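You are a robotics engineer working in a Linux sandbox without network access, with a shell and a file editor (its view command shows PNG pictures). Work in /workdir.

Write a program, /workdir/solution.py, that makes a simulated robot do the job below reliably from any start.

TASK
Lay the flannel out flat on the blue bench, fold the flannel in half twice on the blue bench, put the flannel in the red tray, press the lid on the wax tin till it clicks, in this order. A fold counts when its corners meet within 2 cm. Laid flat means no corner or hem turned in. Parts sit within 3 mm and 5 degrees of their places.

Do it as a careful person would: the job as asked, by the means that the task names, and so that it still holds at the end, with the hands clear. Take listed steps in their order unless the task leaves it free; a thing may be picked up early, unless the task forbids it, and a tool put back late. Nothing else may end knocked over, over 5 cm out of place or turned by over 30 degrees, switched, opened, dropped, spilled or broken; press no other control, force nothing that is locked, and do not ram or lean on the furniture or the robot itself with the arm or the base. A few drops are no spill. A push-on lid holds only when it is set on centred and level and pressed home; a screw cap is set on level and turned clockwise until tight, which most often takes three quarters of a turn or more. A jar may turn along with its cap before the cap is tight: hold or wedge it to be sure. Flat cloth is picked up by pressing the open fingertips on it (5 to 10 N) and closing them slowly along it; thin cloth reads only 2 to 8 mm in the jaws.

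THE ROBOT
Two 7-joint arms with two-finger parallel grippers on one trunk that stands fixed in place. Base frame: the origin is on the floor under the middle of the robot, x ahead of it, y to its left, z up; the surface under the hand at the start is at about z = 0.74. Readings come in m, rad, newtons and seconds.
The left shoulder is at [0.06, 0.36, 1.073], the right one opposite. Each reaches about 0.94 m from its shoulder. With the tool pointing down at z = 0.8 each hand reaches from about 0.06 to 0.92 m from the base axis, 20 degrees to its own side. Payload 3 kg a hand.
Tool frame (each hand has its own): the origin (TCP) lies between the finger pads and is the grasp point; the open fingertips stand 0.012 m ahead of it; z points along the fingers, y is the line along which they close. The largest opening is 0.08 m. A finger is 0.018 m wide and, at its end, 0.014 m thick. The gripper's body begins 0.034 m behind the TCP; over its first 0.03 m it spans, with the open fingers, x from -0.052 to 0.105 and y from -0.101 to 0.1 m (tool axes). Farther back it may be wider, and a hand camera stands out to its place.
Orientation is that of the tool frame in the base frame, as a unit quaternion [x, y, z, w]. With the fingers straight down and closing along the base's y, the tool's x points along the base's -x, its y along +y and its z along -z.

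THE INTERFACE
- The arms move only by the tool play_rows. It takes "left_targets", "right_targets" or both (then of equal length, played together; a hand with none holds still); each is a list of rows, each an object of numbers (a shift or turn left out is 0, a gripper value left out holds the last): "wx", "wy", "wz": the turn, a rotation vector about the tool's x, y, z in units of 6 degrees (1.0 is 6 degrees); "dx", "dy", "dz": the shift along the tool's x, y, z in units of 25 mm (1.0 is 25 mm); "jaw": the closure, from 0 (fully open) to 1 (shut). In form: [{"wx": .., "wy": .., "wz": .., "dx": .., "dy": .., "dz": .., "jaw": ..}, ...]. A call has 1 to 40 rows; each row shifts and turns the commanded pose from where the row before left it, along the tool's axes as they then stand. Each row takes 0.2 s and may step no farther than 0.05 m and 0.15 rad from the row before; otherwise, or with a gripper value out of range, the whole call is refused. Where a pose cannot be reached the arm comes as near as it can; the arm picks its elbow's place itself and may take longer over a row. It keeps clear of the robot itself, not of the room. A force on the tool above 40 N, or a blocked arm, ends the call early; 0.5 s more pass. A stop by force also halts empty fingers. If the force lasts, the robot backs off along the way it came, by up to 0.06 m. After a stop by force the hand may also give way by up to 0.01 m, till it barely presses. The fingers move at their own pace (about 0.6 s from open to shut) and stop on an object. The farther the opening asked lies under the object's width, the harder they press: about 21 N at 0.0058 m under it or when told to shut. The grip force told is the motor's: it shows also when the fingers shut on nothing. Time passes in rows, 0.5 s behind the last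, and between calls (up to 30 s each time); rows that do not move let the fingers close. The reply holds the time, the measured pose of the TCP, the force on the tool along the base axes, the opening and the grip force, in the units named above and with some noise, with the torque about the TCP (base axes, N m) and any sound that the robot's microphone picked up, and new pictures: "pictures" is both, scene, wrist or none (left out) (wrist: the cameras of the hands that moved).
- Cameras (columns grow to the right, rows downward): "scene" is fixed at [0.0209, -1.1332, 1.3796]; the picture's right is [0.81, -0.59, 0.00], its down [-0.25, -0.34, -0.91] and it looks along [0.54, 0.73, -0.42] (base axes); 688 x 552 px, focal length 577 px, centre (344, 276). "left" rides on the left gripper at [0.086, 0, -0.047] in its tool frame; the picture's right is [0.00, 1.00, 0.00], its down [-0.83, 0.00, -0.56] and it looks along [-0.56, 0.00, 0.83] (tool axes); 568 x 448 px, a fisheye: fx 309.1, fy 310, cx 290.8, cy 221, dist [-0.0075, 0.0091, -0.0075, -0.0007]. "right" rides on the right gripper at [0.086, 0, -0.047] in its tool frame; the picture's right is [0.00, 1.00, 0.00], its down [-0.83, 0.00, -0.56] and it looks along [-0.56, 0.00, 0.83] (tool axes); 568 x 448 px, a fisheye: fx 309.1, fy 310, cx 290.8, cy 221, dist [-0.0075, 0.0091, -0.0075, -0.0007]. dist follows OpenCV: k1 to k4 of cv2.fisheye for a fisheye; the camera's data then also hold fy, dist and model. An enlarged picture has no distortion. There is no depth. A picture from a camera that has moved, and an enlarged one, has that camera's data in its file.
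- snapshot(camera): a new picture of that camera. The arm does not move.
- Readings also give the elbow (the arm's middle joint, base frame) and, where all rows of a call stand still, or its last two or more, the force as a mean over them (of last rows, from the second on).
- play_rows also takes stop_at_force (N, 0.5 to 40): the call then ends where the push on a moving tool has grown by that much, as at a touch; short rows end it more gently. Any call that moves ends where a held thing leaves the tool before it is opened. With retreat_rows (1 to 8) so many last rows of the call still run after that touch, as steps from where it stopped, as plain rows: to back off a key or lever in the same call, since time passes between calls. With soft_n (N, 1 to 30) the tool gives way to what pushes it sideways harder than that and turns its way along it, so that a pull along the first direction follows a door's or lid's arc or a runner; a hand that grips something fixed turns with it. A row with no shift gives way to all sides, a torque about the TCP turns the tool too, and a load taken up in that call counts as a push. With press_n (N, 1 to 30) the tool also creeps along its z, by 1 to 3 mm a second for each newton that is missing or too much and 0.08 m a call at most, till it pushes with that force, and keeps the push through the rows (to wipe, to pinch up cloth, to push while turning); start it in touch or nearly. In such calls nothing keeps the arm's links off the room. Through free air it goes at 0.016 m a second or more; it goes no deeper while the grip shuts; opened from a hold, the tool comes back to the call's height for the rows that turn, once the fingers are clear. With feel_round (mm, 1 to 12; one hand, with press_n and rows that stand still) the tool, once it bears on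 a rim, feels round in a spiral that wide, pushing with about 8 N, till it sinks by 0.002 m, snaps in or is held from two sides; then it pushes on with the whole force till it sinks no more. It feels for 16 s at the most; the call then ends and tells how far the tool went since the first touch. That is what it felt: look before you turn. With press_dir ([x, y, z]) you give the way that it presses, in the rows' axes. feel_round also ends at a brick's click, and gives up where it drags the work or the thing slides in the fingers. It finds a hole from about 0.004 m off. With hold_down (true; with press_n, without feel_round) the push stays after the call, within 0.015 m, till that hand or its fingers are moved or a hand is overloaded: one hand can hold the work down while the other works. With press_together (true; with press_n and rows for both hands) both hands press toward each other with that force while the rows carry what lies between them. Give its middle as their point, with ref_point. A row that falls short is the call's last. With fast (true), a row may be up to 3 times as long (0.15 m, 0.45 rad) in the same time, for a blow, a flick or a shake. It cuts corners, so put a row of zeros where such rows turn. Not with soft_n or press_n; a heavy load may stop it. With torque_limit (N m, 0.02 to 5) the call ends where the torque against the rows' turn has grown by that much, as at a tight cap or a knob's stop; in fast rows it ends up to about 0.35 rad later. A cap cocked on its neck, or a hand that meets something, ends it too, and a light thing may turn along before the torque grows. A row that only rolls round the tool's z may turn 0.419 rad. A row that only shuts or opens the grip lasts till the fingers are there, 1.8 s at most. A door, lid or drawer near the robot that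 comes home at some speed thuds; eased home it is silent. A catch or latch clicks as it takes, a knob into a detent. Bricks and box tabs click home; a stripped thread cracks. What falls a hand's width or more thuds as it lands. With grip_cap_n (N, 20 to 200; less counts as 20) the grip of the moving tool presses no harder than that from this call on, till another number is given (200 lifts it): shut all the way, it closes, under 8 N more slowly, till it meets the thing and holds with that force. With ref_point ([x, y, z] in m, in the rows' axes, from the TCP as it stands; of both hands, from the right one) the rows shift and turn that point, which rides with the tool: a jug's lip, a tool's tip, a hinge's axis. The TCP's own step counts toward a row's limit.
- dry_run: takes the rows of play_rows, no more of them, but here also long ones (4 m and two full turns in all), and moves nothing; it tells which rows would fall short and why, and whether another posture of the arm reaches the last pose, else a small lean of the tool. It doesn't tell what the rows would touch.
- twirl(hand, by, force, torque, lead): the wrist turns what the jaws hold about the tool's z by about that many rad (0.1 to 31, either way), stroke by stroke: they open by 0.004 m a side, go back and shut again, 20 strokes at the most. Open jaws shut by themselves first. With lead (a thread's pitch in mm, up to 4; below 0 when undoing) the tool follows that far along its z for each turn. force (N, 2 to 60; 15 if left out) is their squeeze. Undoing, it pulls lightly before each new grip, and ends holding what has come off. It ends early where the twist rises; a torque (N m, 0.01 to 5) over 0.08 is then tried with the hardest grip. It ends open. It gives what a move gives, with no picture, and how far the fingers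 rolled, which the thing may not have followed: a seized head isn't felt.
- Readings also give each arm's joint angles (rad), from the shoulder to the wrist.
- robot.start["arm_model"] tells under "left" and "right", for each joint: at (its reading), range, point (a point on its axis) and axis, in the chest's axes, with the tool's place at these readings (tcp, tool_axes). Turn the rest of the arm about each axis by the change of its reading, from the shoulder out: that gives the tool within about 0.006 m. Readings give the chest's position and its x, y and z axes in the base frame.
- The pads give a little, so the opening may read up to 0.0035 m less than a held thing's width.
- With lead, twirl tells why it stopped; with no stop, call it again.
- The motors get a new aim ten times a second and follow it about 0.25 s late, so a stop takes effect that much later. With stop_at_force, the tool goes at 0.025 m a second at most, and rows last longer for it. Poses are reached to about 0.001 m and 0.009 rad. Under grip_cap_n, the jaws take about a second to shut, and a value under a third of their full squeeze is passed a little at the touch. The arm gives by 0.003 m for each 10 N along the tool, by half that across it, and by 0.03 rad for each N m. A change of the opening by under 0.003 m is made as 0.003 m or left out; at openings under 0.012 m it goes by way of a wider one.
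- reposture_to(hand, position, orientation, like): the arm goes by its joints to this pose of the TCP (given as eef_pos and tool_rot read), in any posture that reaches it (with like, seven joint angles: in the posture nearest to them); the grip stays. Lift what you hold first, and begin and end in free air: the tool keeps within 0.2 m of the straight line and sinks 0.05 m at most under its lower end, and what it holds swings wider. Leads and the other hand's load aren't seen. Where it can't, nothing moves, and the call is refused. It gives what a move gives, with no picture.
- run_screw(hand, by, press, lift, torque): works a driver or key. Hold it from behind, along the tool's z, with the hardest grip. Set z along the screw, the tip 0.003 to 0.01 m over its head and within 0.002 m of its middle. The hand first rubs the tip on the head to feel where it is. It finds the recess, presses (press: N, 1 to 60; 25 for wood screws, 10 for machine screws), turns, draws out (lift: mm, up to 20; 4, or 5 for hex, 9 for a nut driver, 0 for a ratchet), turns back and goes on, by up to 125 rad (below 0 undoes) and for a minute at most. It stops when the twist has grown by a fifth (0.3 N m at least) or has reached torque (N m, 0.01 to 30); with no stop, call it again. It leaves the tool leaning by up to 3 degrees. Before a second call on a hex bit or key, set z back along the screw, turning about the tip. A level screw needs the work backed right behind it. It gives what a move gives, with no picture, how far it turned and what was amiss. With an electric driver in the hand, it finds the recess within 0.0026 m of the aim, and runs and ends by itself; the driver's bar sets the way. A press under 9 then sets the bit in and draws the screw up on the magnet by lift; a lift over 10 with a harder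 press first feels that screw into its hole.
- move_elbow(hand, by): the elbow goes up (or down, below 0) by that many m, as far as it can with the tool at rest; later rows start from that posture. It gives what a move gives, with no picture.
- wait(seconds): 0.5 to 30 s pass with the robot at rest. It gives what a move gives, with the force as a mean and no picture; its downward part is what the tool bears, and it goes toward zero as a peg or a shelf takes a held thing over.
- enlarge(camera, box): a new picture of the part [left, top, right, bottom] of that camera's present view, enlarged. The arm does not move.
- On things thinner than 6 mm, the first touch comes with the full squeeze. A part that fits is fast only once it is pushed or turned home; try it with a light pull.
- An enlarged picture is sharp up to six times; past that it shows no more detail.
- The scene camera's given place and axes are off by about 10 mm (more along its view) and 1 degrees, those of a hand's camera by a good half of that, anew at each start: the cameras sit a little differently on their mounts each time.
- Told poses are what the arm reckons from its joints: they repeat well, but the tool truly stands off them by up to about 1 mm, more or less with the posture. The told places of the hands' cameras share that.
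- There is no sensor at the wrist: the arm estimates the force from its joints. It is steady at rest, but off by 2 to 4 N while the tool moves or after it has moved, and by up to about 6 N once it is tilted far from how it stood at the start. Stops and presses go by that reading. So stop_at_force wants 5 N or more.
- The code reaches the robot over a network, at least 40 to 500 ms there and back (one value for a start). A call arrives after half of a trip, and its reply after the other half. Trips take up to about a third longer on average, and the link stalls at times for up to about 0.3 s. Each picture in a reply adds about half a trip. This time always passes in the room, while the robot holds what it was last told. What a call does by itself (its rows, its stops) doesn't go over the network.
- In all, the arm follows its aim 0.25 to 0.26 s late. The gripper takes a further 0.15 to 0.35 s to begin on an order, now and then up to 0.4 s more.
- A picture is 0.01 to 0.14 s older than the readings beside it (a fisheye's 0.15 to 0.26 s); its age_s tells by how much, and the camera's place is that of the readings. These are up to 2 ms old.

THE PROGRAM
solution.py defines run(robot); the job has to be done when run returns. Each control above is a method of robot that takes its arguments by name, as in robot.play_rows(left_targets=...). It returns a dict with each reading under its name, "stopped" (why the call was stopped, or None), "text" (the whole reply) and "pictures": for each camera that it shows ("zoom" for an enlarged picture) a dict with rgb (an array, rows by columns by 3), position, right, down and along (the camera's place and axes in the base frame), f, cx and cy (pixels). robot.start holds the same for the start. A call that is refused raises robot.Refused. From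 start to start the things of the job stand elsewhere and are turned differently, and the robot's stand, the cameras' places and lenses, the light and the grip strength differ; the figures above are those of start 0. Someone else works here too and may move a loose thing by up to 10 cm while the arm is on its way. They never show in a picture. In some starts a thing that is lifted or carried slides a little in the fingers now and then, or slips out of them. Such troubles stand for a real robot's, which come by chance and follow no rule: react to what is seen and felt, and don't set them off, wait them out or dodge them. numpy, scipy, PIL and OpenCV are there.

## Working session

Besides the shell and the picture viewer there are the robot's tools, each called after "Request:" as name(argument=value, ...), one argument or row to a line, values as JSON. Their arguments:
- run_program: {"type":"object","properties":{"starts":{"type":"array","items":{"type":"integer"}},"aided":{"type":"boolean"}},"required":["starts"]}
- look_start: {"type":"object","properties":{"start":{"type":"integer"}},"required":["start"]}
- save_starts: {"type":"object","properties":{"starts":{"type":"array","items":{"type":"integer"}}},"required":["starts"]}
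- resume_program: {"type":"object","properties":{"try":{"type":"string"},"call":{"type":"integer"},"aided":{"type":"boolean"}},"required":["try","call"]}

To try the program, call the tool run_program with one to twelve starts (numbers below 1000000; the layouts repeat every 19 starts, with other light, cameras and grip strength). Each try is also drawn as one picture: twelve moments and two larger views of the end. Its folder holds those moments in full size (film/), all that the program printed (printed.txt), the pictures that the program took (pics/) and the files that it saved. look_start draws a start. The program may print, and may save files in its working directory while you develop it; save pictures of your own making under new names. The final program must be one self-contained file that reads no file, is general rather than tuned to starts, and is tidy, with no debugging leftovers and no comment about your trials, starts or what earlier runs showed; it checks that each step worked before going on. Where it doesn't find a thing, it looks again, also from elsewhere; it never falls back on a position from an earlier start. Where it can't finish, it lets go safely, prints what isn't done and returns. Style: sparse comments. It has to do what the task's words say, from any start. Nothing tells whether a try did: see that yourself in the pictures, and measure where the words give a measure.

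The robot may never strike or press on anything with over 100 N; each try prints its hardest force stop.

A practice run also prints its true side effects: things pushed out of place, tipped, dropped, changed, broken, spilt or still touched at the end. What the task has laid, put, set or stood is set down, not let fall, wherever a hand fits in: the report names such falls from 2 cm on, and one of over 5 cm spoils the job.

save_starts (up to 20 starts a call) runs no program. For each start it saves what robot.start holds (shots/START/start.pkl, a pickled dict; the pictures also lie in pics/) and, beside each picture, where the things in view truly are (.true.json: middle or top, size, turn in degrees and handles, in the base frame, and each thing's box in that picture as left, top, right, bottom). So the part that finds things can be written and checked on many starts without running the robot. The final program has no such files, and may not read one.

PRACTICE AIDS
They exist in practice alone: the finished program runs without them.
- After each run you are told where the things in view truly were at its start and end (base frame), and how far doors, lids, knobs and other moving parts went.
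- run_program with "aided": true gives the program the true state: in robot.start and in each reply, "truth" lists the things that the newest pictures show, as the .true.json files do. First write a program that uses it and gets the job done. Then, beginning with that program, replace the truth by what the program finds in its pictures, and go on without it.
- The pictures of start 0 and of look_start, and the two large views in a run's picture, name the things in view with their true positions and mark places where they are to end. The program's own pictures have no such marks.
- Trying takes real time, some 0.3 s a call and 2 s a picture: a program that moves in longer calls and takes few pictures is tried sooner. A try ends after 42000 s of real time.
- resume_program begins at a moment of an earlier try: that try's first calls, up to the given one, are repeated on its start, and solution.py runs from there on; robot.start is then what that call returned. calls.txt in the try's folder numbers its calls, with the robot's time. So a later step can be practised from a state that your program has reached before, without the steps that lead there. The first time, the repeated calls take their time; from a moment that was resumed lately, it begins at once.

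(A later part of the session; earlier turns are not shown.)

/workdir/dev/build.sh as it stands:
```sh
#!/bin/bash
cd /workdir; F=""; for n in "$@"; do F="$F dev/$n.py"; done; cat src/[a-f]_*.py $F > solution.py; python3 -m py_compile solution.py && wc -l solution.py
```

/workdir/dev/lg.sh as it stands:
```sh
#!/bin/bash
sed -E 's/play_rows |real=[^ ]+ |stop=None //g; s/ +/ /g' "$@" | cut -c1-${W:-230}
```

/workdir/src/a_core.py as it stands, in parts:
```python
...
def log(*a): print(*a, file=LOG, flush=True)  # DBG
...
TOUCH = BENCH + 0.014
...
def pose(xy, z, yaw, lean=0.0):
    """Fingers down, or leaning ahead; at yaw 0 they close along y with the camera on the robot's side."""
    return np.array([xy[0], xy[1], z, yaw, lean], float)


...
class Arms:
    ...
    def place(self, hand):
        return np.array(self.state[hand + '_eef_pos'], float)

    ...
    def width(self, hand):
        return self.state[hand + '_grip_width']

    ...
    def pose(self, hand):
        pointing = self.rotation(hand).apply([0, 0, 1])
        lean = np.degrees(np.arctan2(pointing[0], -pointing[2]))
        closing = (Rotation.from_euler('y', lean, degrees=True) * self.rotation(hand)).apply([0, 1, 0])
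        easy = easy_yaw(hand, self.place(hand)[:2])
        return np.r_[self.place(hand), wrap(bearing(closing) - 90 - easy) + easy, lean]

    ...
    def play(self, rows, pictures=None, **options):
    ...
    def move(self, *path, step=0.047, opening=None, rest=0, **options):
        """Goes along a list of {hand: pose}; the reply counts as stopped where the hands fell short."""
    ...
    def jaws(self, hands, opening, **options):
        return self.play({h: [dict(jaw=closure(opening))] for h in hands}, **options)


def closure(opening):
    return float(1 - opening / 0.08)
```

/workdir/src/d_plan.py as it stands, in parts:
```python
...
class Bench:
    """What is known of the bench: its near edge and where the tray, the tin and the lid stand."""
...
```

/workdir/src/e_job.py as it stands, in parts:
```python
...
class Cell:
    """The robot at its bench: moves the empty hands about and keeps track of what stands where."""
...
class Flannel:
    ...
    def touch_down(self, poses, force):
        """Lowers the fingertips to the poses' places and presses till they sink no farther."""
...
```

```bash
cd /workdir; awk '/^HOLD stow/{f=1} f{print}' runs/012_start10/log.txt | W=260 dev/lg.sh | head -50; ls runs/012_start10/pics | tail -32 | grep png | tr '\n' ' '
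```

```text
HOLD stow [ 0.449 -0.1045] -2.2417314935364914
#94 t=205.7 l:[ 0.4522 -0.0317 0.8395 -88.3795 -0.2419] F[0.6, 0.0, -0.1] w0.0452 g0.1 r:[ 0.4462 -0.1763 0.8406 91.7827 -0.0798] F[-0.4, 1.7, 0.3] w0.0448 g0.0 [0.28 0.3 1.31] [ 0.18 -0.33 1.37]
 TRUE [[0.555, -0.179, 0.741], [0.577, -0.182, 0.749], [0.575, -0.183, 0.741], [0.565, -0.174, 0.741]] 0.26 0.772
#95 t=207.3 l:[ 0.4514 -0.0318 0.7667 -88.2174 -0.2418] F[0.7, 0.5, 2.7] w0.0452 g0.0 r:[ 0.4469 -0.1778 0.7665 91.6205 0.1598] F[-1.4, 2.2, 0.7] w0.0448 g0.0
#96 t=209.0 stop=stopped in row 3 (right hand): the force on the tool changed by as much as was asked; the commanded pose now lies on the row's line, as far along as t l:[ 0.452 -0.032 0.7569 -88.2997 0.1595] F[-0.3, 0.0, 2.4] w0.0452 g0.0 r:[ 0.4463 -0.177 0.
#97 t=210.4 l:[ 0.4522 -0.0318 0.756 -88.2997 0.0774] F[-0.6, 0.9, 6.1] w0.0452 g0.6 r:[ 0.4463 -0.1769 0.7567 91.6202 0.3218] F[-1.6, 1.1, 6.6] w0.0444 g0.1
#98 t=211.7 l:[ 0.4522 -0.0319 0.756 -88.2997 0.0774] F[-0.9, 1.3, 6.9] w0.0452 g0.8 r:[ 0.4462 -0.177 0.7565 91.6195 0.5637] F[-0.3, 1.4, 7.9] w0.0448 g0.0
#99 t=214.3 l:[ 0.452 -0.0323 0.7565 -88.2168 0.1671] F[-0.8, -1.5, 5.3] w0.0032 g39.4 r:[ 0.4473 -0.1767 0.7566 91.2964 0.0783] F[-0.4, 1.8, 8.5] w0.0032 g38.5
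#100 t=215.4 l:[ 0.4517 -0.0327 0.776 -88.703 -0.0875] F[-0.5, -0.3, -0.4] w0.0032 g39.0 r:[ 0.4446 -0.1758 0.7764 91.9448 0.0055] F[-0.6, 1.7, -0.2] w0.0032 g38.7
#101 t=217.4 l:[ 0.5009 -0.0332 0.9343 -88.2173 -0.0025] F[0.3, -0.6, -0.9] w0.0032 g39.3 r:[ 0.4968 -0.1802 0.934 91.4589 -0.4062] F[-0.1, 1.4, -0.3] w0.0032 g38.4
#102 t=220.1 l:[ 0.5517 0.3011 0.9525 -87.245 0.0868] F[-0.8, -0.4, 0.4] w0.0032 g38.5 r:[ 0.5483 0.1557 0.9542 92.7557 0.3318] F[-0.8, 1.5, -0.3] w0.0032 g38.6 [0.15 0.36 1.39] [ 0.28 -0.22 1.27]
 TRUE [[0.529, 0.146, 0.769], [0.551, 0.152, 0.828], [0.538, 0.15, 0.825], [0.534, 0.144, 0.767]] 0.07 0.96
TRAY 0.91 [0.55 0.23] 0
#103 t=222.6 l:[ 0.6509 0.2987 0.914 -87.0832 0.0789] F[0.1, -0.6, 0.4] w0.0032 g39.1 r:[ 0.6485 0.1542 0.9138 92.9999 -0.0085] F[-0.4, 1.2, 0.6] w0.0032 g39.3 [0.25 0.42 1.33] [ 0.32 -0.19 1.18]
 TRUE [[0.59, 0.143, 0.746], [0.658, 0.148, 0.788], [0.649, 0.147, 0.784], [0.604, 0.141, 0.745]] 0.13 0.92
#104 t=226.9 l:[ 0.5264 0.3011 0.7745 -87.0834 -0.1579] F[0.8, -1.3, 1.2] w0.0032 g38.9 r:[ 0.5243 0.1549 0.7747 92.917 -0.245 ] F[0.6, 1.7, 1.6] w0.0032 g39.1
#105 t=228.4 stop=stopped in row 4 (left hand): the force on the tool changed by as much as was asked; the commanded pose now lies on the row's line, as far along as th l:[ 0.5272 0.3003 0.7706 -87.0834 -0.0748] F[0.5, -0.2, 2.6] w0.0032 g38.9 r:[ 0.5243 0.154
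#106 t=229.8 l:[ 0.5271 0.3003 0.7703 -87.2453 -0.0752] F[-0.2, 0.2, 4.9] w0.0032 g38.7 r:[ 0.5241 0.1551 0.7634 92.9168 0.0082] F[-0.3, 1.6, 1.1] w0.0032 g38.9
#107 t=231.2 l:[ 0.5271 0.3001 0.7704 -87.2453 -0.0752] F[-0.3, 0.1, 4.8] w0.0032 g39.3 r:[ 0.5242 0.1551 0.7614 92.917 0.0872] F[-0.3, 0.8, 3.8] w0.0032 g39.1
#108 t=232.6 l:[ 0.527 0.3001 0.7704 -87.2453 -0.0752] F[-0.3, 0.1, 4.7] w0.0032 g39.0 r:[ 0.5243 0.1553 0.7612 92.9173 0.1702] F[-0.4, 0.4, 4.6] w0.0032 g38.7
#109 t=235.3 l:[ 0.5267 0.3001 0.7707 -87.0834 -0.0748] F[-0.6, -0.4, 0.2] w0.0452 g0.0 r:[ 0.5235 0.1556 0.7607 93.0006 0.4905] F[-0.4, 1.6, 4.5] w0.0448 g0.1
#110 t=236.8 l:[ 0.5061 0.302 0.7639 -87.0834 -0.0748] F[0.7, -0.6, -1.2] w0.0452 g0.2 r:[ 0.5046 0.1567 0.7605 92.9172 0.7309] F[1.6, 0.3, 4.2] w0.0448 g0.5
#111 t=239.4 l:[ 0.5491 0.3755 1.0809 -89.8388 0.3237] F[-0.8, -0.3, 0.4] w0.0452 g0.1 r:[ 0.5525 0.077 1.0779 89.8379 -0.8104] F[-0.7, 0.7, 1.6] w0.0448 g0.0 [0.09 0.31 1.39] [ 0.23 -0.27 1.34]
 TRUE [[0.545, 0.148, 0.748], [0.641, 0.151, 0.756], [0.63, 0.143, 0.756], [0.558, 0.143, 0.745]] 0.21 0.777
TRAY 0.69 [0.55 0.23] 0
SHAPE 2 off [ 0.0033 -0.0303 0.0014 -0.0373] stray 0.0070 blunt 0.0069 skew 0.0023 area 0.203 [[0.636, 0.141], [0.643, 0.309], [0.509, 0.313], [0.509, 0.146]]
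SHAPE 2 off [ 0.0033 -0.0303 0.0014 -0.0373] stray 0.0070 blunt 0.0069 skew 0.0023 area 0.203 [[0.636, 0.141], [0.643, 0.309], [0.509, 0.313], [0.509, 0.146]]
SHAPE 0 off [-0.1617 -0.1953 -0.1636 -0.2023] stray 0.0070 blunt 0.0069 skew 0.0023 area 0.203 [[0.636, 0.141], [0.643, 0.309], [0.509, 0.313], [0.509, 0.146]]
STAGE -1 call 111 area 0.20
#112 t=241.3 l:[ 0.575 0.3788 1.0794 -90.1621 0. ] F[0.1, -0.7, 0.0] w0.0452 g0.0 r:[ 0.5752 0.0779 1.079 89.919 -0.081 ] F[-1.3, 1.7, -0.3] w0.0448 g0.0 [0.11 0.33 1.39] [ 0.25 -0.27 1.33]
 TRUE [[0.545, 0.148, 0.748], [0.641, 0.151, 0.756], [0.63, 0.143, 0.756], [0.558, 0.143, 0.745]] 0.21 0.777
TRAY 0.68 [0.55 0.23] 0
STATE 8 call 112 area 0.20 [(93, 2.2, 0.34, (159, 98)), (145, 0.0, 1.24, False), (130, 1.5, 0.89, False), (136, 0.6, 0.84, False), (93, 2.4, 0.18, (152, 133)), (108, 2.3, 0.82, False)]
SHAPE 0 off [-0.1672 -0.191 -0.1691 -0.1995] stray 0.0068 blunt 0.0075 skew 0.0029 area 0.201 [[0.638, 0.144], [0.645, 0.307], [0.506, 0.31], [0.507, 0.149]]
115_left.png 115_right.png 117_left.png 117_right.png 118_left.png 118_right.png 127_left.png 127_right.png 127_scene.png 128_left.png 128_right.png 128_scene.png 137_left.png 137_right.png 138_left.png 138_right.png 
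```

```bash
cd /workdir; for s in 1 10 8; do echo == $s; awk '/^HOLD fold 1/{f=1} f{print} /^STAGE/{if(f) exit}' runs/012_start$s/log.txt | sed -E 's/stop=stopped[^[]*l:/ STOP l:/' | W=200 dev/lg.sh | head -22; done
```

```text
== 1
HOLD fold 1 [ 0.5988 -0.1111] -20.3339825685415 to [ 0.424 -0.108] 0
#85 t=180.7 l:[ 0.6231 -0.0477 0.8398 -110.1091 -0.1968] F[0.2, -2.2, 1.1] w0.0454 g0.1 r:[ 0.575 -0.1747 0.8403 69.8902 -0.1595] F[-1.0, -0.5, -0.5] w0.0445 g0.1 [0.3 0.23 1.25] [ 0.25 -0.33 1.33]
 TRUE [[0.408, -0.119, 0.741], [0.411, -0.125, 0.742], [0.721, -0.241, 0.741], [0.727, -0.236, 0.741]] 0.51 0.756
#86 t=182.1 l:[ 0.6224 -0.0471 0.7658 -110.6169 0.0652] F[-1.6, -3.0, 1.0] w0.0454 g0.1 r:[ 0.5754 -0.174 0.7664 69.3833 -0.2247] F[-0.7, -0.3, 0.4] w0.0445 g0.1
#87 t=183.5 l:[ 0.622 -0.0481 0.7549 -110.1097 0.0656] F[-2.4, -1.0, -0.1] w0.0454 g0.2 r:[ 0.5756 -0.1745 0.7554 70.0501 0.1315] F[-1.9, -0.2, 4.9] w0.0445 g0.2
#88 t=185.2 l:[ 0.6231 -0.0484 0.7541 -110.1095 0.1312] F[-4.0, -0.3, 7.1] w0.0445 g0.2 r:[ 0.5758 -0.1744 0.7552 70.0501 0.1315] F[-2.5, -0.9, 7.0] w0.0445 g0.5
#89 t=186.5 l:[ 0.6231 -0.0484 0.7541 -110.1095 0.1312] F[-4.1, -0.3, 7.1] w0.0445 g0.1 r:[ 0.5758 -0.1744 0.7552 70.0501 0.1315] F[-2.5, -0.9, 6.9] w0.0445 g0.7
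#90 t=189.0 l:[ 0.6231 -0.0489 0.7543 -110.1091 0.2907] F[-5.1, -1.4, 6.8] w0.0021 g36.9 r:[ 0.5756 -0.174 0.7552 69.7972 0.5443] F[-1.8, 0.4, 5.5] w0.004 g36.6
#91 t=189.8 l:[ 0.6214 -0.0472 0.7736 -110.2034 -0.1311] F[-3.3, -4.0, -1.4] w0.0021 g37.1 r:[ 0.5746 -0.175 0.7759 69.7962 -0.2536] F[1.9, 2.7, -1.2] w0.0038 g37.3
#92 t=191.7 l:[ 0.6225 -0.0468 0.9637 -110.6169 0.029 ] F[-2.1, -3.7, -0.3] w0.0021 g36.8 r:[ 0.5754 -0.1748 0.964 69.7961 -0.188 ] F[0.1, 2.5, -1.3] w0.0038 g37.0
#93 t=193.6 l:[ 0.6393 -0.0404 0.9402 -90.081 -0.162 ] F[0.0, -2.4, -0.4] w0.0021 g36.8 r:[ 0.6398 -0.1762 0.9392 89.5955 -0.1608] F[-0.4, -1.2, -0.4] w0.0038 g37.4 [0.3 0.27 1.27] [ 0.24 -0.34 1.34]
 TRUE [[0.624, -0.178, 0.772], [0.623, -0.179, 0.777], [0.654, -0.208, 0.8], [0.659, -0.18, 0.776]] 0.09 0.943
#94 t=197.7 l:[ 0.4244 -0.0415 0.7635 -89.8377 0.0814] F[-0.8, -2.3, 4.6] w0.0021 g37.3 r:[ 0.4248 -0.1761 0.7642 90.1617 0.5672] F[0.4, -1.9, 8.1] w0.0042 g37.3
#95 t=199.9 l:[ 0.4247 -0.0413 0.7624 -89.8379 0.0002] F[-0.3, -2.0, 1.2] w0.0399 g0.0 r:[ 0.4248 -0.1757 0.7653 90.1623 0.2432] F[-0.5, -0.1, 0.4] w0.0399 g0.0
#96 t=202.6 l:[ 0.4948 0.042 1.0808 -89.8379 0. ] F[-1.2, -2.7, -0.7] w0.0449 g0.1 r:[ 0.495 -0.2587 1.0768 90.1623 0.2432] F[-0.3, -1.4, 0.4] w0.0447 g0.0 [0.11 0.31 1.39] [ 0.04 -0.33 1.4 ]
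 TRUE [[0.584, -0.179, 0.743], [0.571, -0.184, 0.741], [0.568, -0.208, 0.741], [0.583, -0.186, 0.744]] 0.28 0.77
TRAY 0.30 [0.556 0.226] 0
SHAPE 2 off [ 0.0195 -0.0015 -0.001 0.0084] stray 0.0128 blunt 0.0165 skew 0.0070 area 0.269 [[0.581, -0.205], [0.586, -0.02], [0.422, -0.027], [0.408, -0.19]]
SHAPE 1 off [-0.1455 -0.0015 -0.166 0.0084] stray 0.0128 blunt 0.0165 skew 0.0070 area 0.269 [[0.581, -0.205], [0.586, -0.02], [0.422, -0.027], [0.408, -0.19]]
SHAPE 0 off [-0.1455 -0.1665 -0.166 -0.1566] stray 0.0128 blunt 0.0165 skew 0.0070 area 0.269 [[0.581, -0.205], [0.586, -0.02], [0.422, -0.027], [0.408, -0.19]]
STAGE -1 call 96 area 0.27
== 10
HOLD fold 1 [ 0.6021 -0.1152] -20.301006301463417 to [ 0.424 -0.108] 0
#81 t=174.2 l:[ 0.6263 -0.0515 0.8395 -110.3635 0.1881] F[-0.3, -0.9, 0.0] w0.0452 g0.0 r:[ 0.5788 -0.1772 0.8402 69.7962 -0.4132] F[-0.3, 0.7, 0.4] w0.0452 g0.0 [0.31 0.24 1.24] [ 0.26 -0.33 1.33]
 TRUE [[0.419, -0.125, 0.75], [0.725, -0.241, 0.75], [0.729, -0.231, 0.741], [0.414, -0.124, 0.741]] 0.5 0.759
#82 t=175.8 l:[ 0.6258 -0.0523 0.7661 -110.2039 0.188 ] F[-0.7, 0.6, 1.3] w0.0452 g0.0 r:[ 0.5795 -0.1777 0.7662 69.8899 0.3473] F[-0.4, 0.7, 1.0] w0.0452 g0.1
#83 t=177.4 l:[ 0.6258 -0.0524 0.7563 -110.2037 -0.0284] F[0.7, 1.1, 4.4] w0.0452 g0.0 r:[ 0.5794 -0.178 0.7551 69.4773 0. ] F[-1.1, 0.0, 5.0] w0.0452 g0.0
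#84 t=178.7 l:[ 0.6258 -0.0518 0.7544 -110.1098 -0.0283] F[-0.2, 1.2, 4.3] w0.0452 g0.0 r:[ 0.5794 -0.1782 0.7549 69.4773 0.0289] F[-0.4, 1.3, 6.5] w0.0452 g0.0
#85 t=180.1 l:[ 0.6261 -0.0523 0.7542 -110.1095 0.0373] F[0.6, 2.0, 7.2] w0.0452 g0.1 r:[ 0.5793 -0.1782 0.7549 69.4773 0.0289] F[-0.2, 1.4, 6.4] w0.0452 g0.0
#86 t=182.4 l:[ 0.6258 -0.0533 0.754 -109.9502 0.0658] F[-0.6, -0.3, 7.4] w0.0024 g39.1 r:[ 0.5798 -0.1777 0.7551 69.4773 0.0653] F[-0.4, 1.9, 6.5] w0.0036 g32.9
#87 t=183.6 l:[ 0.6245 -0.0513 0.7755 -110.3635 -0.1881] F[-1.8, -1.3, -0.3] w0.0024 g39.0 r:[ 0.5777 -0.1782 0.7753 69.7963 -0.0656] F[0.5, 3.0, -1.9] w0.0036 g32.6
#88 t=185.9 l:[ 0.6258 -0.0525 0.9633 -110.3631 -0.319 ] F[-0.4, -1.0, 0.3] w0.0024 g39.5 r:[ 0.5797 -0.1787 0.9644 69.7965 -0.2252] F[-0.2, 2.6, -0.4] w0.0036 g32.3
#89 t=187.8 l:[ 0.6393 -0.0409 0.9397 -90.3242 0.0813] F[0.1, -1.5, -0.1] w0.0024 g38.7 r:[ 0.6388 -0.1752 0.9386 89.5955 0.1608] F[-1.0, 2.0, 0.5] w0.0036 g32.3 [0.31 0.28 1.27] [ 0.24 -0.34 1.34]
 TRUE [[0.626, -0.174, 0.78], [0.648, -0.176, 0.777], [0.639, -0.179, 0.775], [0.638, -0.171, 0.776]] 0.08 0.943
#90 t=192.2 l:[ 0.4252 -0.0421 0.7627 -89.838 0.0809] F[2.8, -1.2, 2.6] w0.0024 g39.1 r:[ 0.4241 -0.1752 0.7655 90.4045 0.3234] F[-0.5, 1.4, 6.9] w0.0036 g33.0
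#91 t=195.1 l:[ 0.4246 -0.0423 0.7616 -89.838 0.0809] F[1.4, -0.5, 1.0] w0.04 g0.0 r:[ 0.4239 -0.1747 0.7669 90.4049 0.0807] F[-0.3, 1.2, -0.4] w0.0396 g0.1
#92 t=197.9 l:[ 0.4953 0.0425 1.081 -89.9191 0.0809] F[0.5, -0.5, -0.6] w0.0452 g0.0 r:[ 0.4956 -0.2597 1.0764 90. 0. ] F[-0.7, 1.9, 0.7] w0.0448 g0.0 [0.11 0.31 1.39] [ 0.04 -0.33 1.4 ]
 TRUE [[0.555, -0.179, 0.741], [0.577, -0.182, 0.749], [0.575, -0.183, 0.741], [0.565, -0.174, 0.741]] 0.26 0.772
TRAY 0.27 [0.552 0.224] 0
SHAPE 2 off [ 0.0046 0.0006 -0.0003 -0.0043] stray 0.0059 blunt 0.0087 skew 0.0126 area 0.252 [[0.415, -0.021], [0.409, -0.19], [0.574, -0.183], [0.576, -0.019]]
STAGE 2 call 92 area 0.25
== 8
HOLD fold 1 [ 0.5952 -0.1177] -20.39545147213738 to [ 0.424 -0.108] 0
#119 t=236.0 l:[ 0.6184 -0.0552 0.839 -110.3632 0.0654] F[-0.4, -0.5, 0.2] w0.0445 g0.1 r:[ 0.5703 -0.1819 0.8384 69.6366 -0.1227] F[1.5, 0.0, -0.8] w0.0445 g0.0 [0.32 0.25 1.24] [ 0.25 -0.32 1.34]
 TRUE [[0.406, -0.121, 0.741], [0.723, -0.239, 0.741], [0.72, -0.245, 0.742], [0.429, -0.12, 0.743]] 0.51 0.757
BARE 73
#120 t=237.3 l:[ 0.619 -0.0542 0.7668 -110.363 0.1309] F[-1.2, -0.1, -0.5] w0.0445 g0.1 r:[ 0.5718 -0.1816 0.7669 69.6366 -0.1227] F[1.7, -0.1, 1.0] w0.0445 g0.1
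#121 t=238.8 STOP l:[ 0.6192 -0.0539 0.7553 -110.3626 -0.1022] F[-1.2, -1.5, 2.5] w0.0445 g0.1 r:[ 0.5724 -0.1806 0.756 69.731 -0.1309] F[1.1, 0.3, 1.7] w0.0445 g0.1
#122 t=239.9 l:[ 0.6196 -0.054 0.7539 -110.3632 0.0573] F[-2.8, 0.0, 5.0] w0.0445 g0.0 r:[ 0.5722 -0.1807 0.7551 69.731 -0.037 ] F[0.5, 0.4, 6.1] w0.0445 g0.1
#123 t=241.1 l:[ 0.6195 -0.0541 0.7538 -110.3634 0.1227] F[-1.1, 1.2, 7.2] w0.0445 g0.1 r:[ 0.5723 -0.1807 0.755 69.6367 0.0286] F[0.0, 0.1, 7.6] w0.0445 g0.1
#124 t=246.7 l:[ 0.6197 -0.0543 0.7538 -110.3633 -0.0941] F[-1.6, -1.4, 5.7] w0.0 g10.8 r:[ 0.5725 -0.1799 0.7556 69.6378 -0.0736] F[-0.2, 0.3, 9.5] w0.0024 g29.2
#125 t=248.2 l:[ 0.6183 -0.0536 0.7761 -110.3632 0.0573] F[-1.0, -0.6, -0.3] w0.0 g10.9 r:[ 0.5718 -0.1817 0.7757 69.6368 0.0654] F[1.7, -0.3, -0.7] w0.0024 g29.1
#126 t=248.9 l:[ 0.6183 -0.0536 0.776 -110.3632 0.0573] F[-1.0, -0.6, -0.3] w0.0 g10.6 r:[ 0.5717 -0.1818 0.7757 69.6368 0.0654] F[1.5, -0.4, -0.7] w0.0024 g29.0
MISHAP a pinch has missed
#127 t=250.6 l:[ 0.6183 -0.0536 0.776 -110.3632 0.0573] F[-1.1, -0.5, -0.3] w0.0 g11.0 r:[ 0.5707 -0.1825 0.7651 69.6368 0.0654] F[2.2, 0.2, 0.5] w0.0024 g29.3
#128 t=252.0 l:[ 0.6182 -0.0536 0.776 -110.3632 0.0573] F[-1.2, -0.5, -0.4] w0.0454 g0.1 r:[ 0.5708 -0.1825 0.7651 69.6368 0.0654] F[2.3, 0.2, 0.6] w0.0452 g0.0
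#129 t=254.5 l:[ 0.5919 0.0339 1.0797 -90.3243 -0.0817] F[-0.2, -1.6, 1.7] w0.0454 g0.0 r:[ 0.5916 -0.2649 1.0806 89.6758 0. ] F[1.3, 1.3, -0.8] w0.0452 g0.0 [0.2 0.31 1.36] [ 0.13 -0.35 1.39]
 TRUE [[0.418, -0.136, 0.741], [0.717, -0.242, 0.741], [0.702, -0.252, 0.741], [0.45, -0.137, 0.744]] 0.48 0.766
TRAY 0.22 [0.548 0.224] 0
STATE 10 call 129 area 0.46 [(99, 1.7, 0.11, (144, 311)), (154, 0.0, 0.72, False), (121, 0.1, 1.31, False), (153, 0.0, 1.18, False), (91, 0.7, 0.15, (145, 326)), (83, 1.0, 0.16, (327, 144))]
SHAPE 0 off [-0.0143 -0.1707 -0.0065 -0.1757] stray 0.0098 blunt 0.0092 skew 0.0001 area 0.463 [[0.418, -0.14], [0.713, -0.252], [0.772, -0.103], [0.468, 0.006]]
```

```bash
cd /workdir; python3 mont.py tmp/m.png 4 480 runs/012_start10/d06*.png runs/012_start10/d07*.png runs/012_start1/d06*.png runs/012_start1/d07*.png runs/012_start10/pics/127_scene.png runs/012_start10/pics/128_scene.png runs/012_start10/pics/128_left.png runs/012_start10/pics/138_right.png; cat mont.py | head -30
```

```text
import cv2,numpy as np,sys
def mont(ims,cols,w=None,labels=None):
    out=[]
    for i,im in enumerate(ims):
        if isinstance(im,str): im=cv2.imread(im)
        if w: im=cv2.resize(im,(w,int(im.shape[0]*w/im.shape[1])),interpolation=cv2.INTER_AREA if w<im.shape[1] else cv2.INTER_CUBIC)
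        im=im.copy()
        cv2.putText(im,str(labels[i] if labels else i),(4,16),0,0.55,(255,255,255),2);cv2.putText(im,str(labels[i] if labels else i),(4,16),0,0.55,(0,0,0),1)
        out.append(im)
    H=max(i.shape[0] for i in out);W=max(i.shape[1] for i in out)
    rows=(len(out)+cols-1)//cols
    M=np.zeros((H*rows,W*cols,3),np.uint8)
    for i,im in enumerate(out):
        M[i//cols*H:i//cols*H+im.shape[0],i%cols*W:i%cols*W+im.shape[1]]=im
    return M
if __name__=='__main__':
    import os
    cv2.imwrite(sys.argv[1],mont(sys.argv[4:],int(sys.argv[2]),int(sys.argv[3]),[os.path.basename(a)[:-4] for a in sys.argv[4:]]))
```

View /workdir/tmp/m.png

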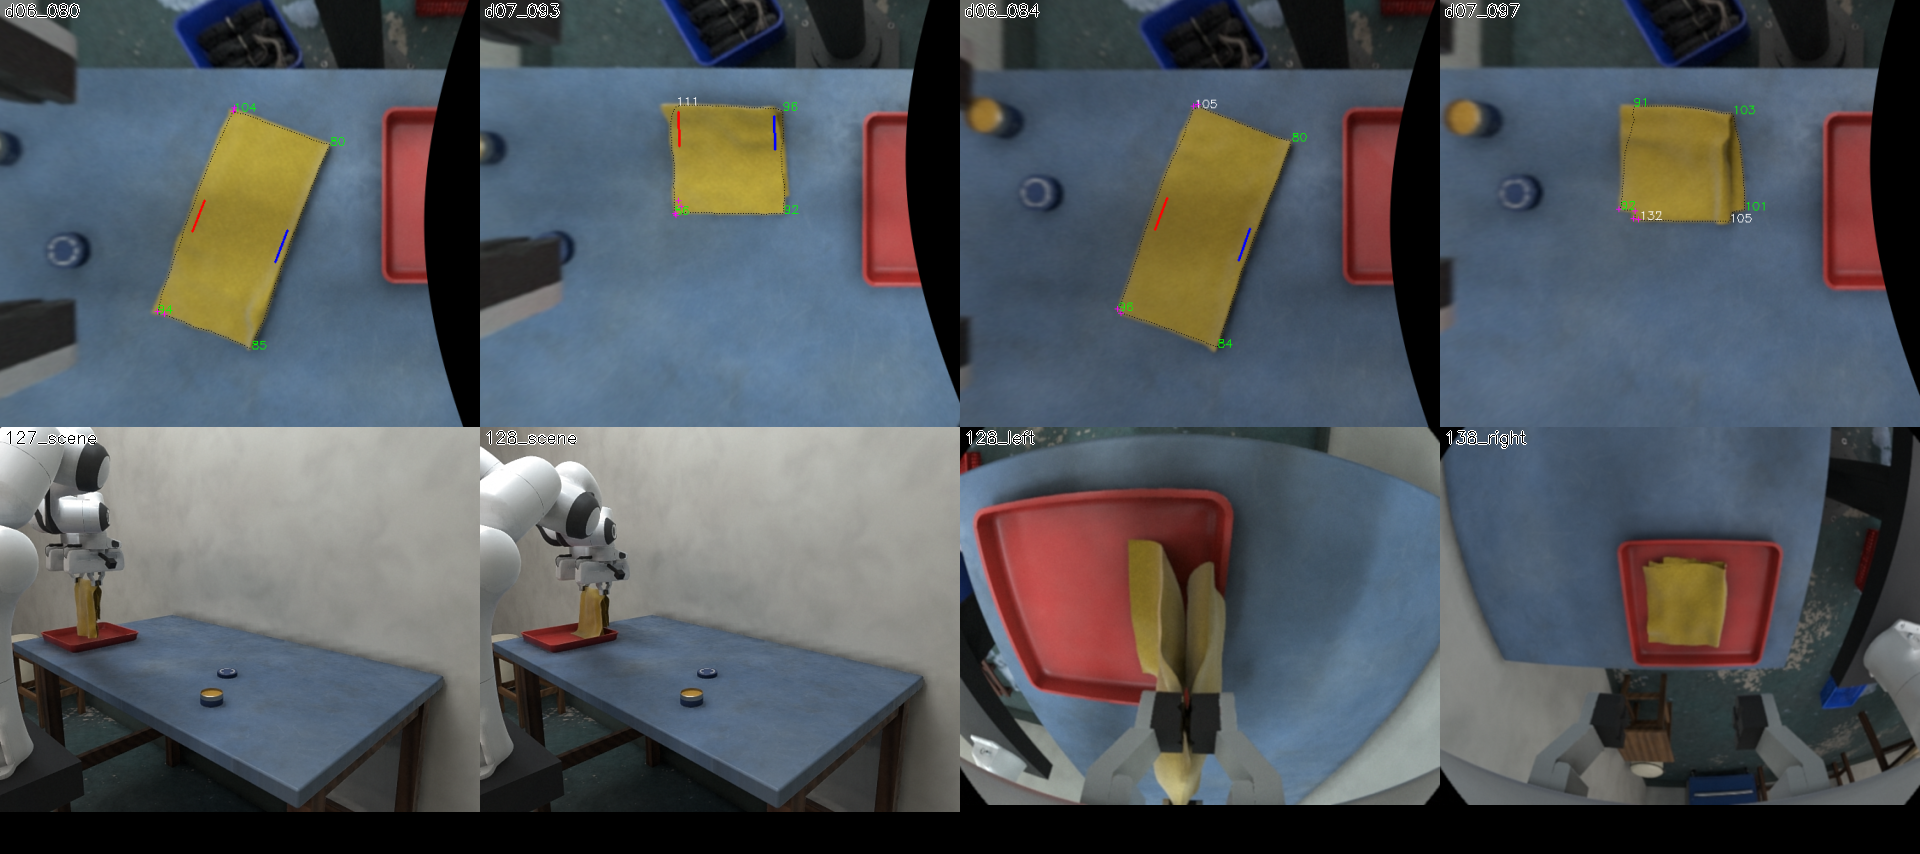

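```bash
cd /workdir; sed -n '76,96p' runs/012_start10/calls.txt | cut -c1-150; grep -E "^#(79|92) " runs/012_start10/log.txt | cut -c1-60; for s in 3 5 1; do grep -E "^STAGE 1" runs/012_start$s/log.txt; done; cat dev/m2.py; sed -n 1,40p dev/e5.py; python3 - <<'E'
import re
t=0;r=0
for l in open('/workdir/runs/012_start10/log.txt'):
    m=re.match(r'#(\d+) \w+ t=([\d.]+) real=([\d.]+)',l)
    if m: t=float(m[2]); r+=float(m[3])
print(t,r)
E
```

```text
76 161.7 s play_rows
77 166.0 s play_rows
78 167.4 s play_rows
79 170.6 s play_rows
80 171.5 s dry_run
81 174.2 s play_rows
82 175.8 s play_rows
83 177.4 s play_rows
84 178.7 s play_rows
85 180.1 s play_rows
86 182.4 s play_rows
87 183.6 s play_rows
88 185.9 s play_rows
89 187.8 s play_rows
90 192.2 s play_rows
91 195.1 s play_rows
92 197.9 s play_rows
93 201.8 s play_rows
94 205.7 s play_rows
95 207.3 s play_rows
96 209.0 s play_rows
#79 play_rows t=170.6 real=8.4 stop=None l:[  0.5914   0.042
#92 play_rows t=197.9 real=19.3 stop=None l:[  0.4953   0.04
STAGE 1 call 70 area 0.50
STAGE 1 call 82 area 0.50
STAGE 1 call 83 area 0.49
MOST = 7


def run(robot):
    cell = Cell(robot)
    try:
        cell.begin()
        if which(robot) in (8, 9, 10, 13):
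            return lid_test(cell)
        Flannel(cell).do()
    except GiveUp as e:
        print('gave up', e)
def run(robot):
    b = Bot(robot)
    mo = {h: None for h in HANDS}
    W = [0.036, 0.028, 0.02, 0.013]
    J = {h: 1 - W[0] / 0.08 for h in HANDS}
    F = dict(step=0.05, turn=0.149)
    c, phi, s = span([0.853 - 0.012, 0.0125 - 0.022], [0.849 - 0.012, -0.280 + 0.022])
    go2(b, [pair(c, phi, s, 0.82, 0), pair(c, phi, s, 0.759, 0)], jaw=J, pictures='wrist', **F)
    xshut(b, HANDS, W)
    y = -0.17
    go2(b, [pair([0.62, y], 0, s, 1.0, 0), pair([0.38, y], 0, s, 1.10, 0)], pictures='both', **F)
    b.move('left', b.pos('left') + [0, 0.07, 0], step=0.004, stop_at_force=6)
    c, phi, s = span(b.pos('left'), b.pos('right'))
    s -= 0.004
    log('SPAN', s * 2)
    go2(b, [pair([0.38, y], 0, s, 1.10, 0), pair([0.47, y], 0, s, 1.035, 0), pair([0.77, y], 0, s, 0.765, 0), pair([0.785, y], 0, s, 0.757, 0)], step=0.03, pictures='both')
    xopen(b, 0.04, press=4)
    b.play({h: [(b.pos(h) + [0, 0, 0.05], None)] for h in HANDS}, pictures='wrist')
    survey(b, [0.62, y], mo)
    log('FLAT', b.n)
    o = own(b)
    o = o[np.argsort(o[:, 1])]
    c, phi, s = span(o[2:].mean(0), o[:2].mean(0))
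    s -= 0.013
    go2(b, [pair(c, phi, s, 0.80, 90), pair(c, phi, s, 0.759, 90)], jaw=J, pictures='wrist', **F)
    xshut(b, HANDS, W)
    s -= 0.002
    go2(b, [pair(c, phi, s, 0.95, 90)] + [pair([0.60, -0.06], a, s, 0.95, 90) for a in (10, 20, 30, 40, 50, 60, 70, 80)], step=0.04, hold=4, pictures='both')
    n = -np.array([np.cos(np.radians(80)), np.sin(np.radians(80))])
    c = np.array([0.60, -0.06])
    go2(b, [pair(c + n * d, 80, s, z, 90) for d, z in ((0.02, 0.91), (0.07, 0.87), (0.2, 0.765), (0.21, 0.76))], step=0.02, pictures='both')
    xopen(b, 0.04)
    b.play({h: [(b.pos(h) + [0, 0, 0.15], None)] for h in HANDS}, pictures='wrist')
    go2(b, [pair([0.58, -0.19], a, 0.15, 1.0, 90) for a in (60, 40, 20)], **F)
    survey(b, [0.58, -0.19], mo)
    log('FOLD1', b.n)
241.3 2240.4
```

```bash
cd /workdir; cat > dev/x1.py <<'E'
def xpinch(f, hand, xy, yaw, force, opening, mode, lift=0.04, back=True):
    arms = f.arms
    P = lambda z: {hand: pose(xy, z, yaw)}
    arms.move({hand: pose(arms.place(hand), max(arms.place(hand)[2], TOUCH + 0.05), yaw)}, P(TOUCH + 0.05), P(TOUCH + 0.02), P(TOUCH + 0.012), opening=opening)
    f.touch_down(P(TOUCH), force)
    z0 = arms.place(hand)[2]
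    if mode == 'cap':
        arms.jaws([hand], 0, grip_cap_n=30)
    elif mode == 'hard':
        arms.jaws([hand], 0, grip_cap_n=200)
    else:
        n = int(opening / mode)
        arms.play({hand: [dict(jaw=closure(opening * (1 - (k + 1) / n))) for k in range(n)] + [dict(dx=0.0)] * 2}, press_n=force, grip_cap_n=200)
    w0 = arms.width(hand)
    r = arms.move(P(TOUCH + lift), rest=1, pictures='wrist')
    t = arms.truth['flannel']
    print('X', hand, xy, yaw, 'F', force, 'open', opening, mode, 'z0 %.4f' % z0, 'w', w0, arms.width(hand), 'g', arms.state[hand + '_gripper_force'], np.round(t['own_corners'], 3).tolist())
    if back:
        arms.move(P(TOUCH + 0.012))
        f.touch_down(P(TOUCH), 5)
        arms.jaws([hand], opening)


def setup(robot):
    cell = Cell(robot)
    cell.bench = Bench(0.36)
    return cell, Flannel(cell)


def run(robot):
    cell, f = setup(robot)
    f.arms.move({'left': pose([0.5, 0.2], 1.0, -90), 'right': pose([0.5, -0.1], 0.9, 90)})
    for xy, yaw, force, opening, mode in [((0.5, -0.1), 90, 7, 0.045, 0.003), ((0.5, -0.1), 90, 15, 0.045, 'cap'), ((0.5, -0.1), 90, 7, 0.08, 'cap'),
                                          ((0.5, -0.1), 90, 15, 0.08, 0.004), ((0.5, -0.1), 90, 25, 0.06, 'cap')]:
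        xpinch(f, 'right', xy, yaw, force, opening, mode)
E
dev/build.sh x1
```

```text
1429 solution.py
```

Request:
resume_program(
  try="012_start10",
  call=92,
  aided=true,
)

```text
start 10: the program ran to its end; ended at 285 s after 50 calls; force stops 0; side effects: bf flannel is still touched; picture: runs/013_start10/film.png
truly, at the start (base frame, m): flannel middle [0.509, -0.075, 0.758], its own corners [[0.52, -0.079, 0.741], [0.603, -0.141, 0.741], [0.531, -0.194, 0.741], [0.388, 0.031, 0.741]], 32% lying open; blue bench top [0.698, -0.2, 0.74], turned -90.0 degrees; red tray top [0.55, 0.23, 0.744], turned -90.0 degrees; wax tin middle [0.478, -0.474, 0.753], turned 95.0 degrees; wax tin lid middle [0.632, -0.371, 0.746], turned -74.0 degrees; red tray middle [0.55, 0.23, 0.755], turned -90.0 degrees
truly, at the end (base frame, m): flannel middle [0.482, -0.104, 0.757], its own corners [[0.535, -0.162, 0.741], [0.555, -0.149, 0.746], [0.534, -0.168, 0.742], [0.502, -0.169, 0.743]], 18% lying open; blue bench top [0.698, -0.2, 0.74], turned -90.0 degrees; red tray top [0.55, 0.23, 0.744], turned -90.0 degrees; wax tin middle [0.478, -0.474, 0.753], turned 95.0 degrees; wax tin lid middle [0.632, -0.371, 0.746], turned -74.0 degrees; red tray middle [0.55, 0.23, 0.755], turned -90.0 degrees
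X right (0.5, -0.1) 90 F 7 open 0.045 0.003 z0 0.7561 w 0.0052 0.0052 g 25.5 [[0.56, -0.175, 0.742], [0.572, -0.154, 0.745], [0.556, -0.179, 0.745], [0.546, -0.167, 0.744]]
X right (0.5, -0.1) 90 F 15 open 0.045 cap z0 0.7558 w 0.0072 0.006 g 33.4 [[0.564, -0.176, 0.741], [0.571, -0.158, 0.745], [0.555, -0.184, 0.746], [0.534, -0.173, 0.744]]
X right (0.5, -0.1) 90 F 7 open 0.08 cap z0 0.7562 w 0.0044 0.0044 g 31.8 [[0.56, -0.17, 0.744], [0.558, -0.154, 0.749], [0.547, -0.177, 0.752], [0.514, -0.169, 0.745]]
X right (0.5, -0.1) 90 F 15 open 0.08 0.004 z0 0.7558 w 0.0092 0.0056 g 24.4 [[0.53, -0.164, 0.741], [0.545, -0.155, 0.742], [0.526, -0.173, 0.751], [0.503, -0.165, 0.753]]
X right (0.5, -0.1) 90 F 25 open 0.06 cap z0 0.7550 w 0.0068 0.0064 g 28.9 [[0.52, -0.162, 0.746], [0.532, -0.149, 0.748], [0.523, -0.169, 0.761], [0.509, -0.168, 0.772]]
```

```bash
cd /workdir; ls runs/013_start10/pics/*.png | tail -8; python3 mont.py tmp/m.png 3 560 $(ls runs/013_start10/pics/*right.png | tail -5); W=200 dev/lg.sh runs/013_start10/log.txt | sed -E 's/l:\[[^r]*r:/r:/; s/stop=stopped[^[]*r:/STOP r:/' | head -24; grep -o "real=[0-9.]*" runs/013_start10/log.txt | cut -d= -f2 | paste -sd+ | bc
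```

```text
runs/013_start10/pics/119_left.png
runs/013_start10/pics/119_right.png
runs/013_start10/pics/128_right.png
runs/013_start10/pics/139_right.png
runs/013_start10/pics/150_right.png
runs/013_start10/pics/160_right.png
runs/013_start10/pics/172_right.png
#1 t=200.1 r:[ 0.5003 -0.0995 0.9001 90. 0. ] F[-0.9, 0.8, 1.9] w0.0448 g0.0
#2 t=202.1 r:[ 0.4996 -0.0993 0.7665 90.0009 -0.3242] F[0.4, 1.3, 2.1] w0.0448 g0.1
#3 t=203.9 stop=stopped in row 3 (right hand): the force on the tool changed by as much as was asked; the commanded pose now lies on the row's line, as far along as t l:[ 0.5001 0.1997 0.9996 -89.8379
#4 t=205.3 r:[ 0.5008 -0.0997 0.7559 90. 0.3242] F[-0.9, 2.3, 8.4] w0.0448 g0.1
#5 t=206.7 r:[ 0.5008 -0.0997 0.7561 90. 0.1621] F[-0.3, 2.3, 6.7] w0.0448 g0.3
#6 t=211.4 r:[ 0.5011 -0.0997 0.7569 89.9197 0.4858] F[0.5, 1.6, 6.7] w0.0052 g25.7
#7 t=212.6 r:[ 0.4991 -0.1005 0.7912 89.9188 -0.243 ] F[-0.6, 1.6, 0.3] w0.0052 g25.5 [0.09 0.32 1.4 ] [ 0.26 -0.3 1.32]
 TRUE [[0.56, -0.175, 0.742], [0.572, -0.154, 0.745], [0.556, -0.179, 0.745], [0.546, -0.167, 0.744]] 0.21 0.805
#8 t=213.7 r:[ 0.4998 -0.0999 0.7665 89.9188 0.0812] F[-1.2, 2.0, 0.8] w0.0052 g25.8
#9 t=215.3 stop=stopped in row 3 (right hand): the force on the tool changed by as much as was asked; the commanded pose now lies on the row's line, as far along as t l:[ 0.5 0.1997 0.9996 -89.8379 0.
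#10 t=216.7 r:[ 0.5004 -0.0994 0.7575 89.9995 -0.3242] F[-0.6, 2.4, 4.5] w0.0052 g25.6
#11 t=218.0 r:[ 0.5005 -0.099 0.7569 89.9998 -0.2431] F[-1.4, 1.5, 5.7] w0.0448 g0.0
#12 t=219.8 r:[ 0.5 -0.1016 0.7647 90. 0. ] F[-0.8, 1.1, 0.8] w0.0452 g0.1
#13 t=221.6 stop=stopped in row 3 (right hand): the force on the tool changed by as much as was asked; the commanded pose now lies on the row's line, as far along as t l:[ 0.5 0.1997 0.9996 -89.8379 0
#14 t=223.0 r:[ 0.5006 -0.0993 0.7558 90. 0.3242] F[-2.8, 1.7, 13.1] w0.0452 g0.1
#15 t=224.3 r:[ 0.5006 -0.0993 0.7558 90. 0.3242] F[-2.9, 1.8, 13.6] w0.0452 g0.1
#16 t=226.7 r:[ 0.5012 -0.099 0.7555 90.0002 0.2431] F[-1.0, 0.8, 13.3] w0.0072 g28.6
#17 t=228.3 r:[ 0.4991 -0.1008 0.7889 89.8379 -0.0005] F[-0.8, 1.0, -0.8] w0.006 g33.4 [0.09 0.32 1.4 ] [ 0.27 -0.3 1.32]
 TRUE [[0.564, -0.176, 0.741], [0.571, -0.158, 0.745], [0.555, -0.184, 0.746], [0.534, -0.173, 0.744]] 0.21 0.8
#18 t=229.4 r:[ 0.4998 -0.0995 0.7666 90.4862 -0.0014] F[-0.6, 2.1, 2.2] w0.006 g33.4
#19 t=230.8 r:[ 0.501 -0.1 0.7564 89.9192 -0.2429] F[-0.1, -0.5, 6.8] w0.006 g33.6
#20 t=232.1 r:[ 0.5009 -0.1004 0.7566 90.0002 -0.2431] F[0.3, 0.9, 3.8] w0.006 g33.5
#21 t=233.5 r:[ 0.5008 -0.1001 0.7567 90.0001 -0.081 ] F[-1.4, 1.5, 3.7] w0.0448 g0.0
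#22 t=235.3 r:[ 0.4996 -0.1007 0.7645 89.5133 -0.3248] F[-0.7, 1.0, 2.2] w0.0796 g0.1bash: bc: command not found
```

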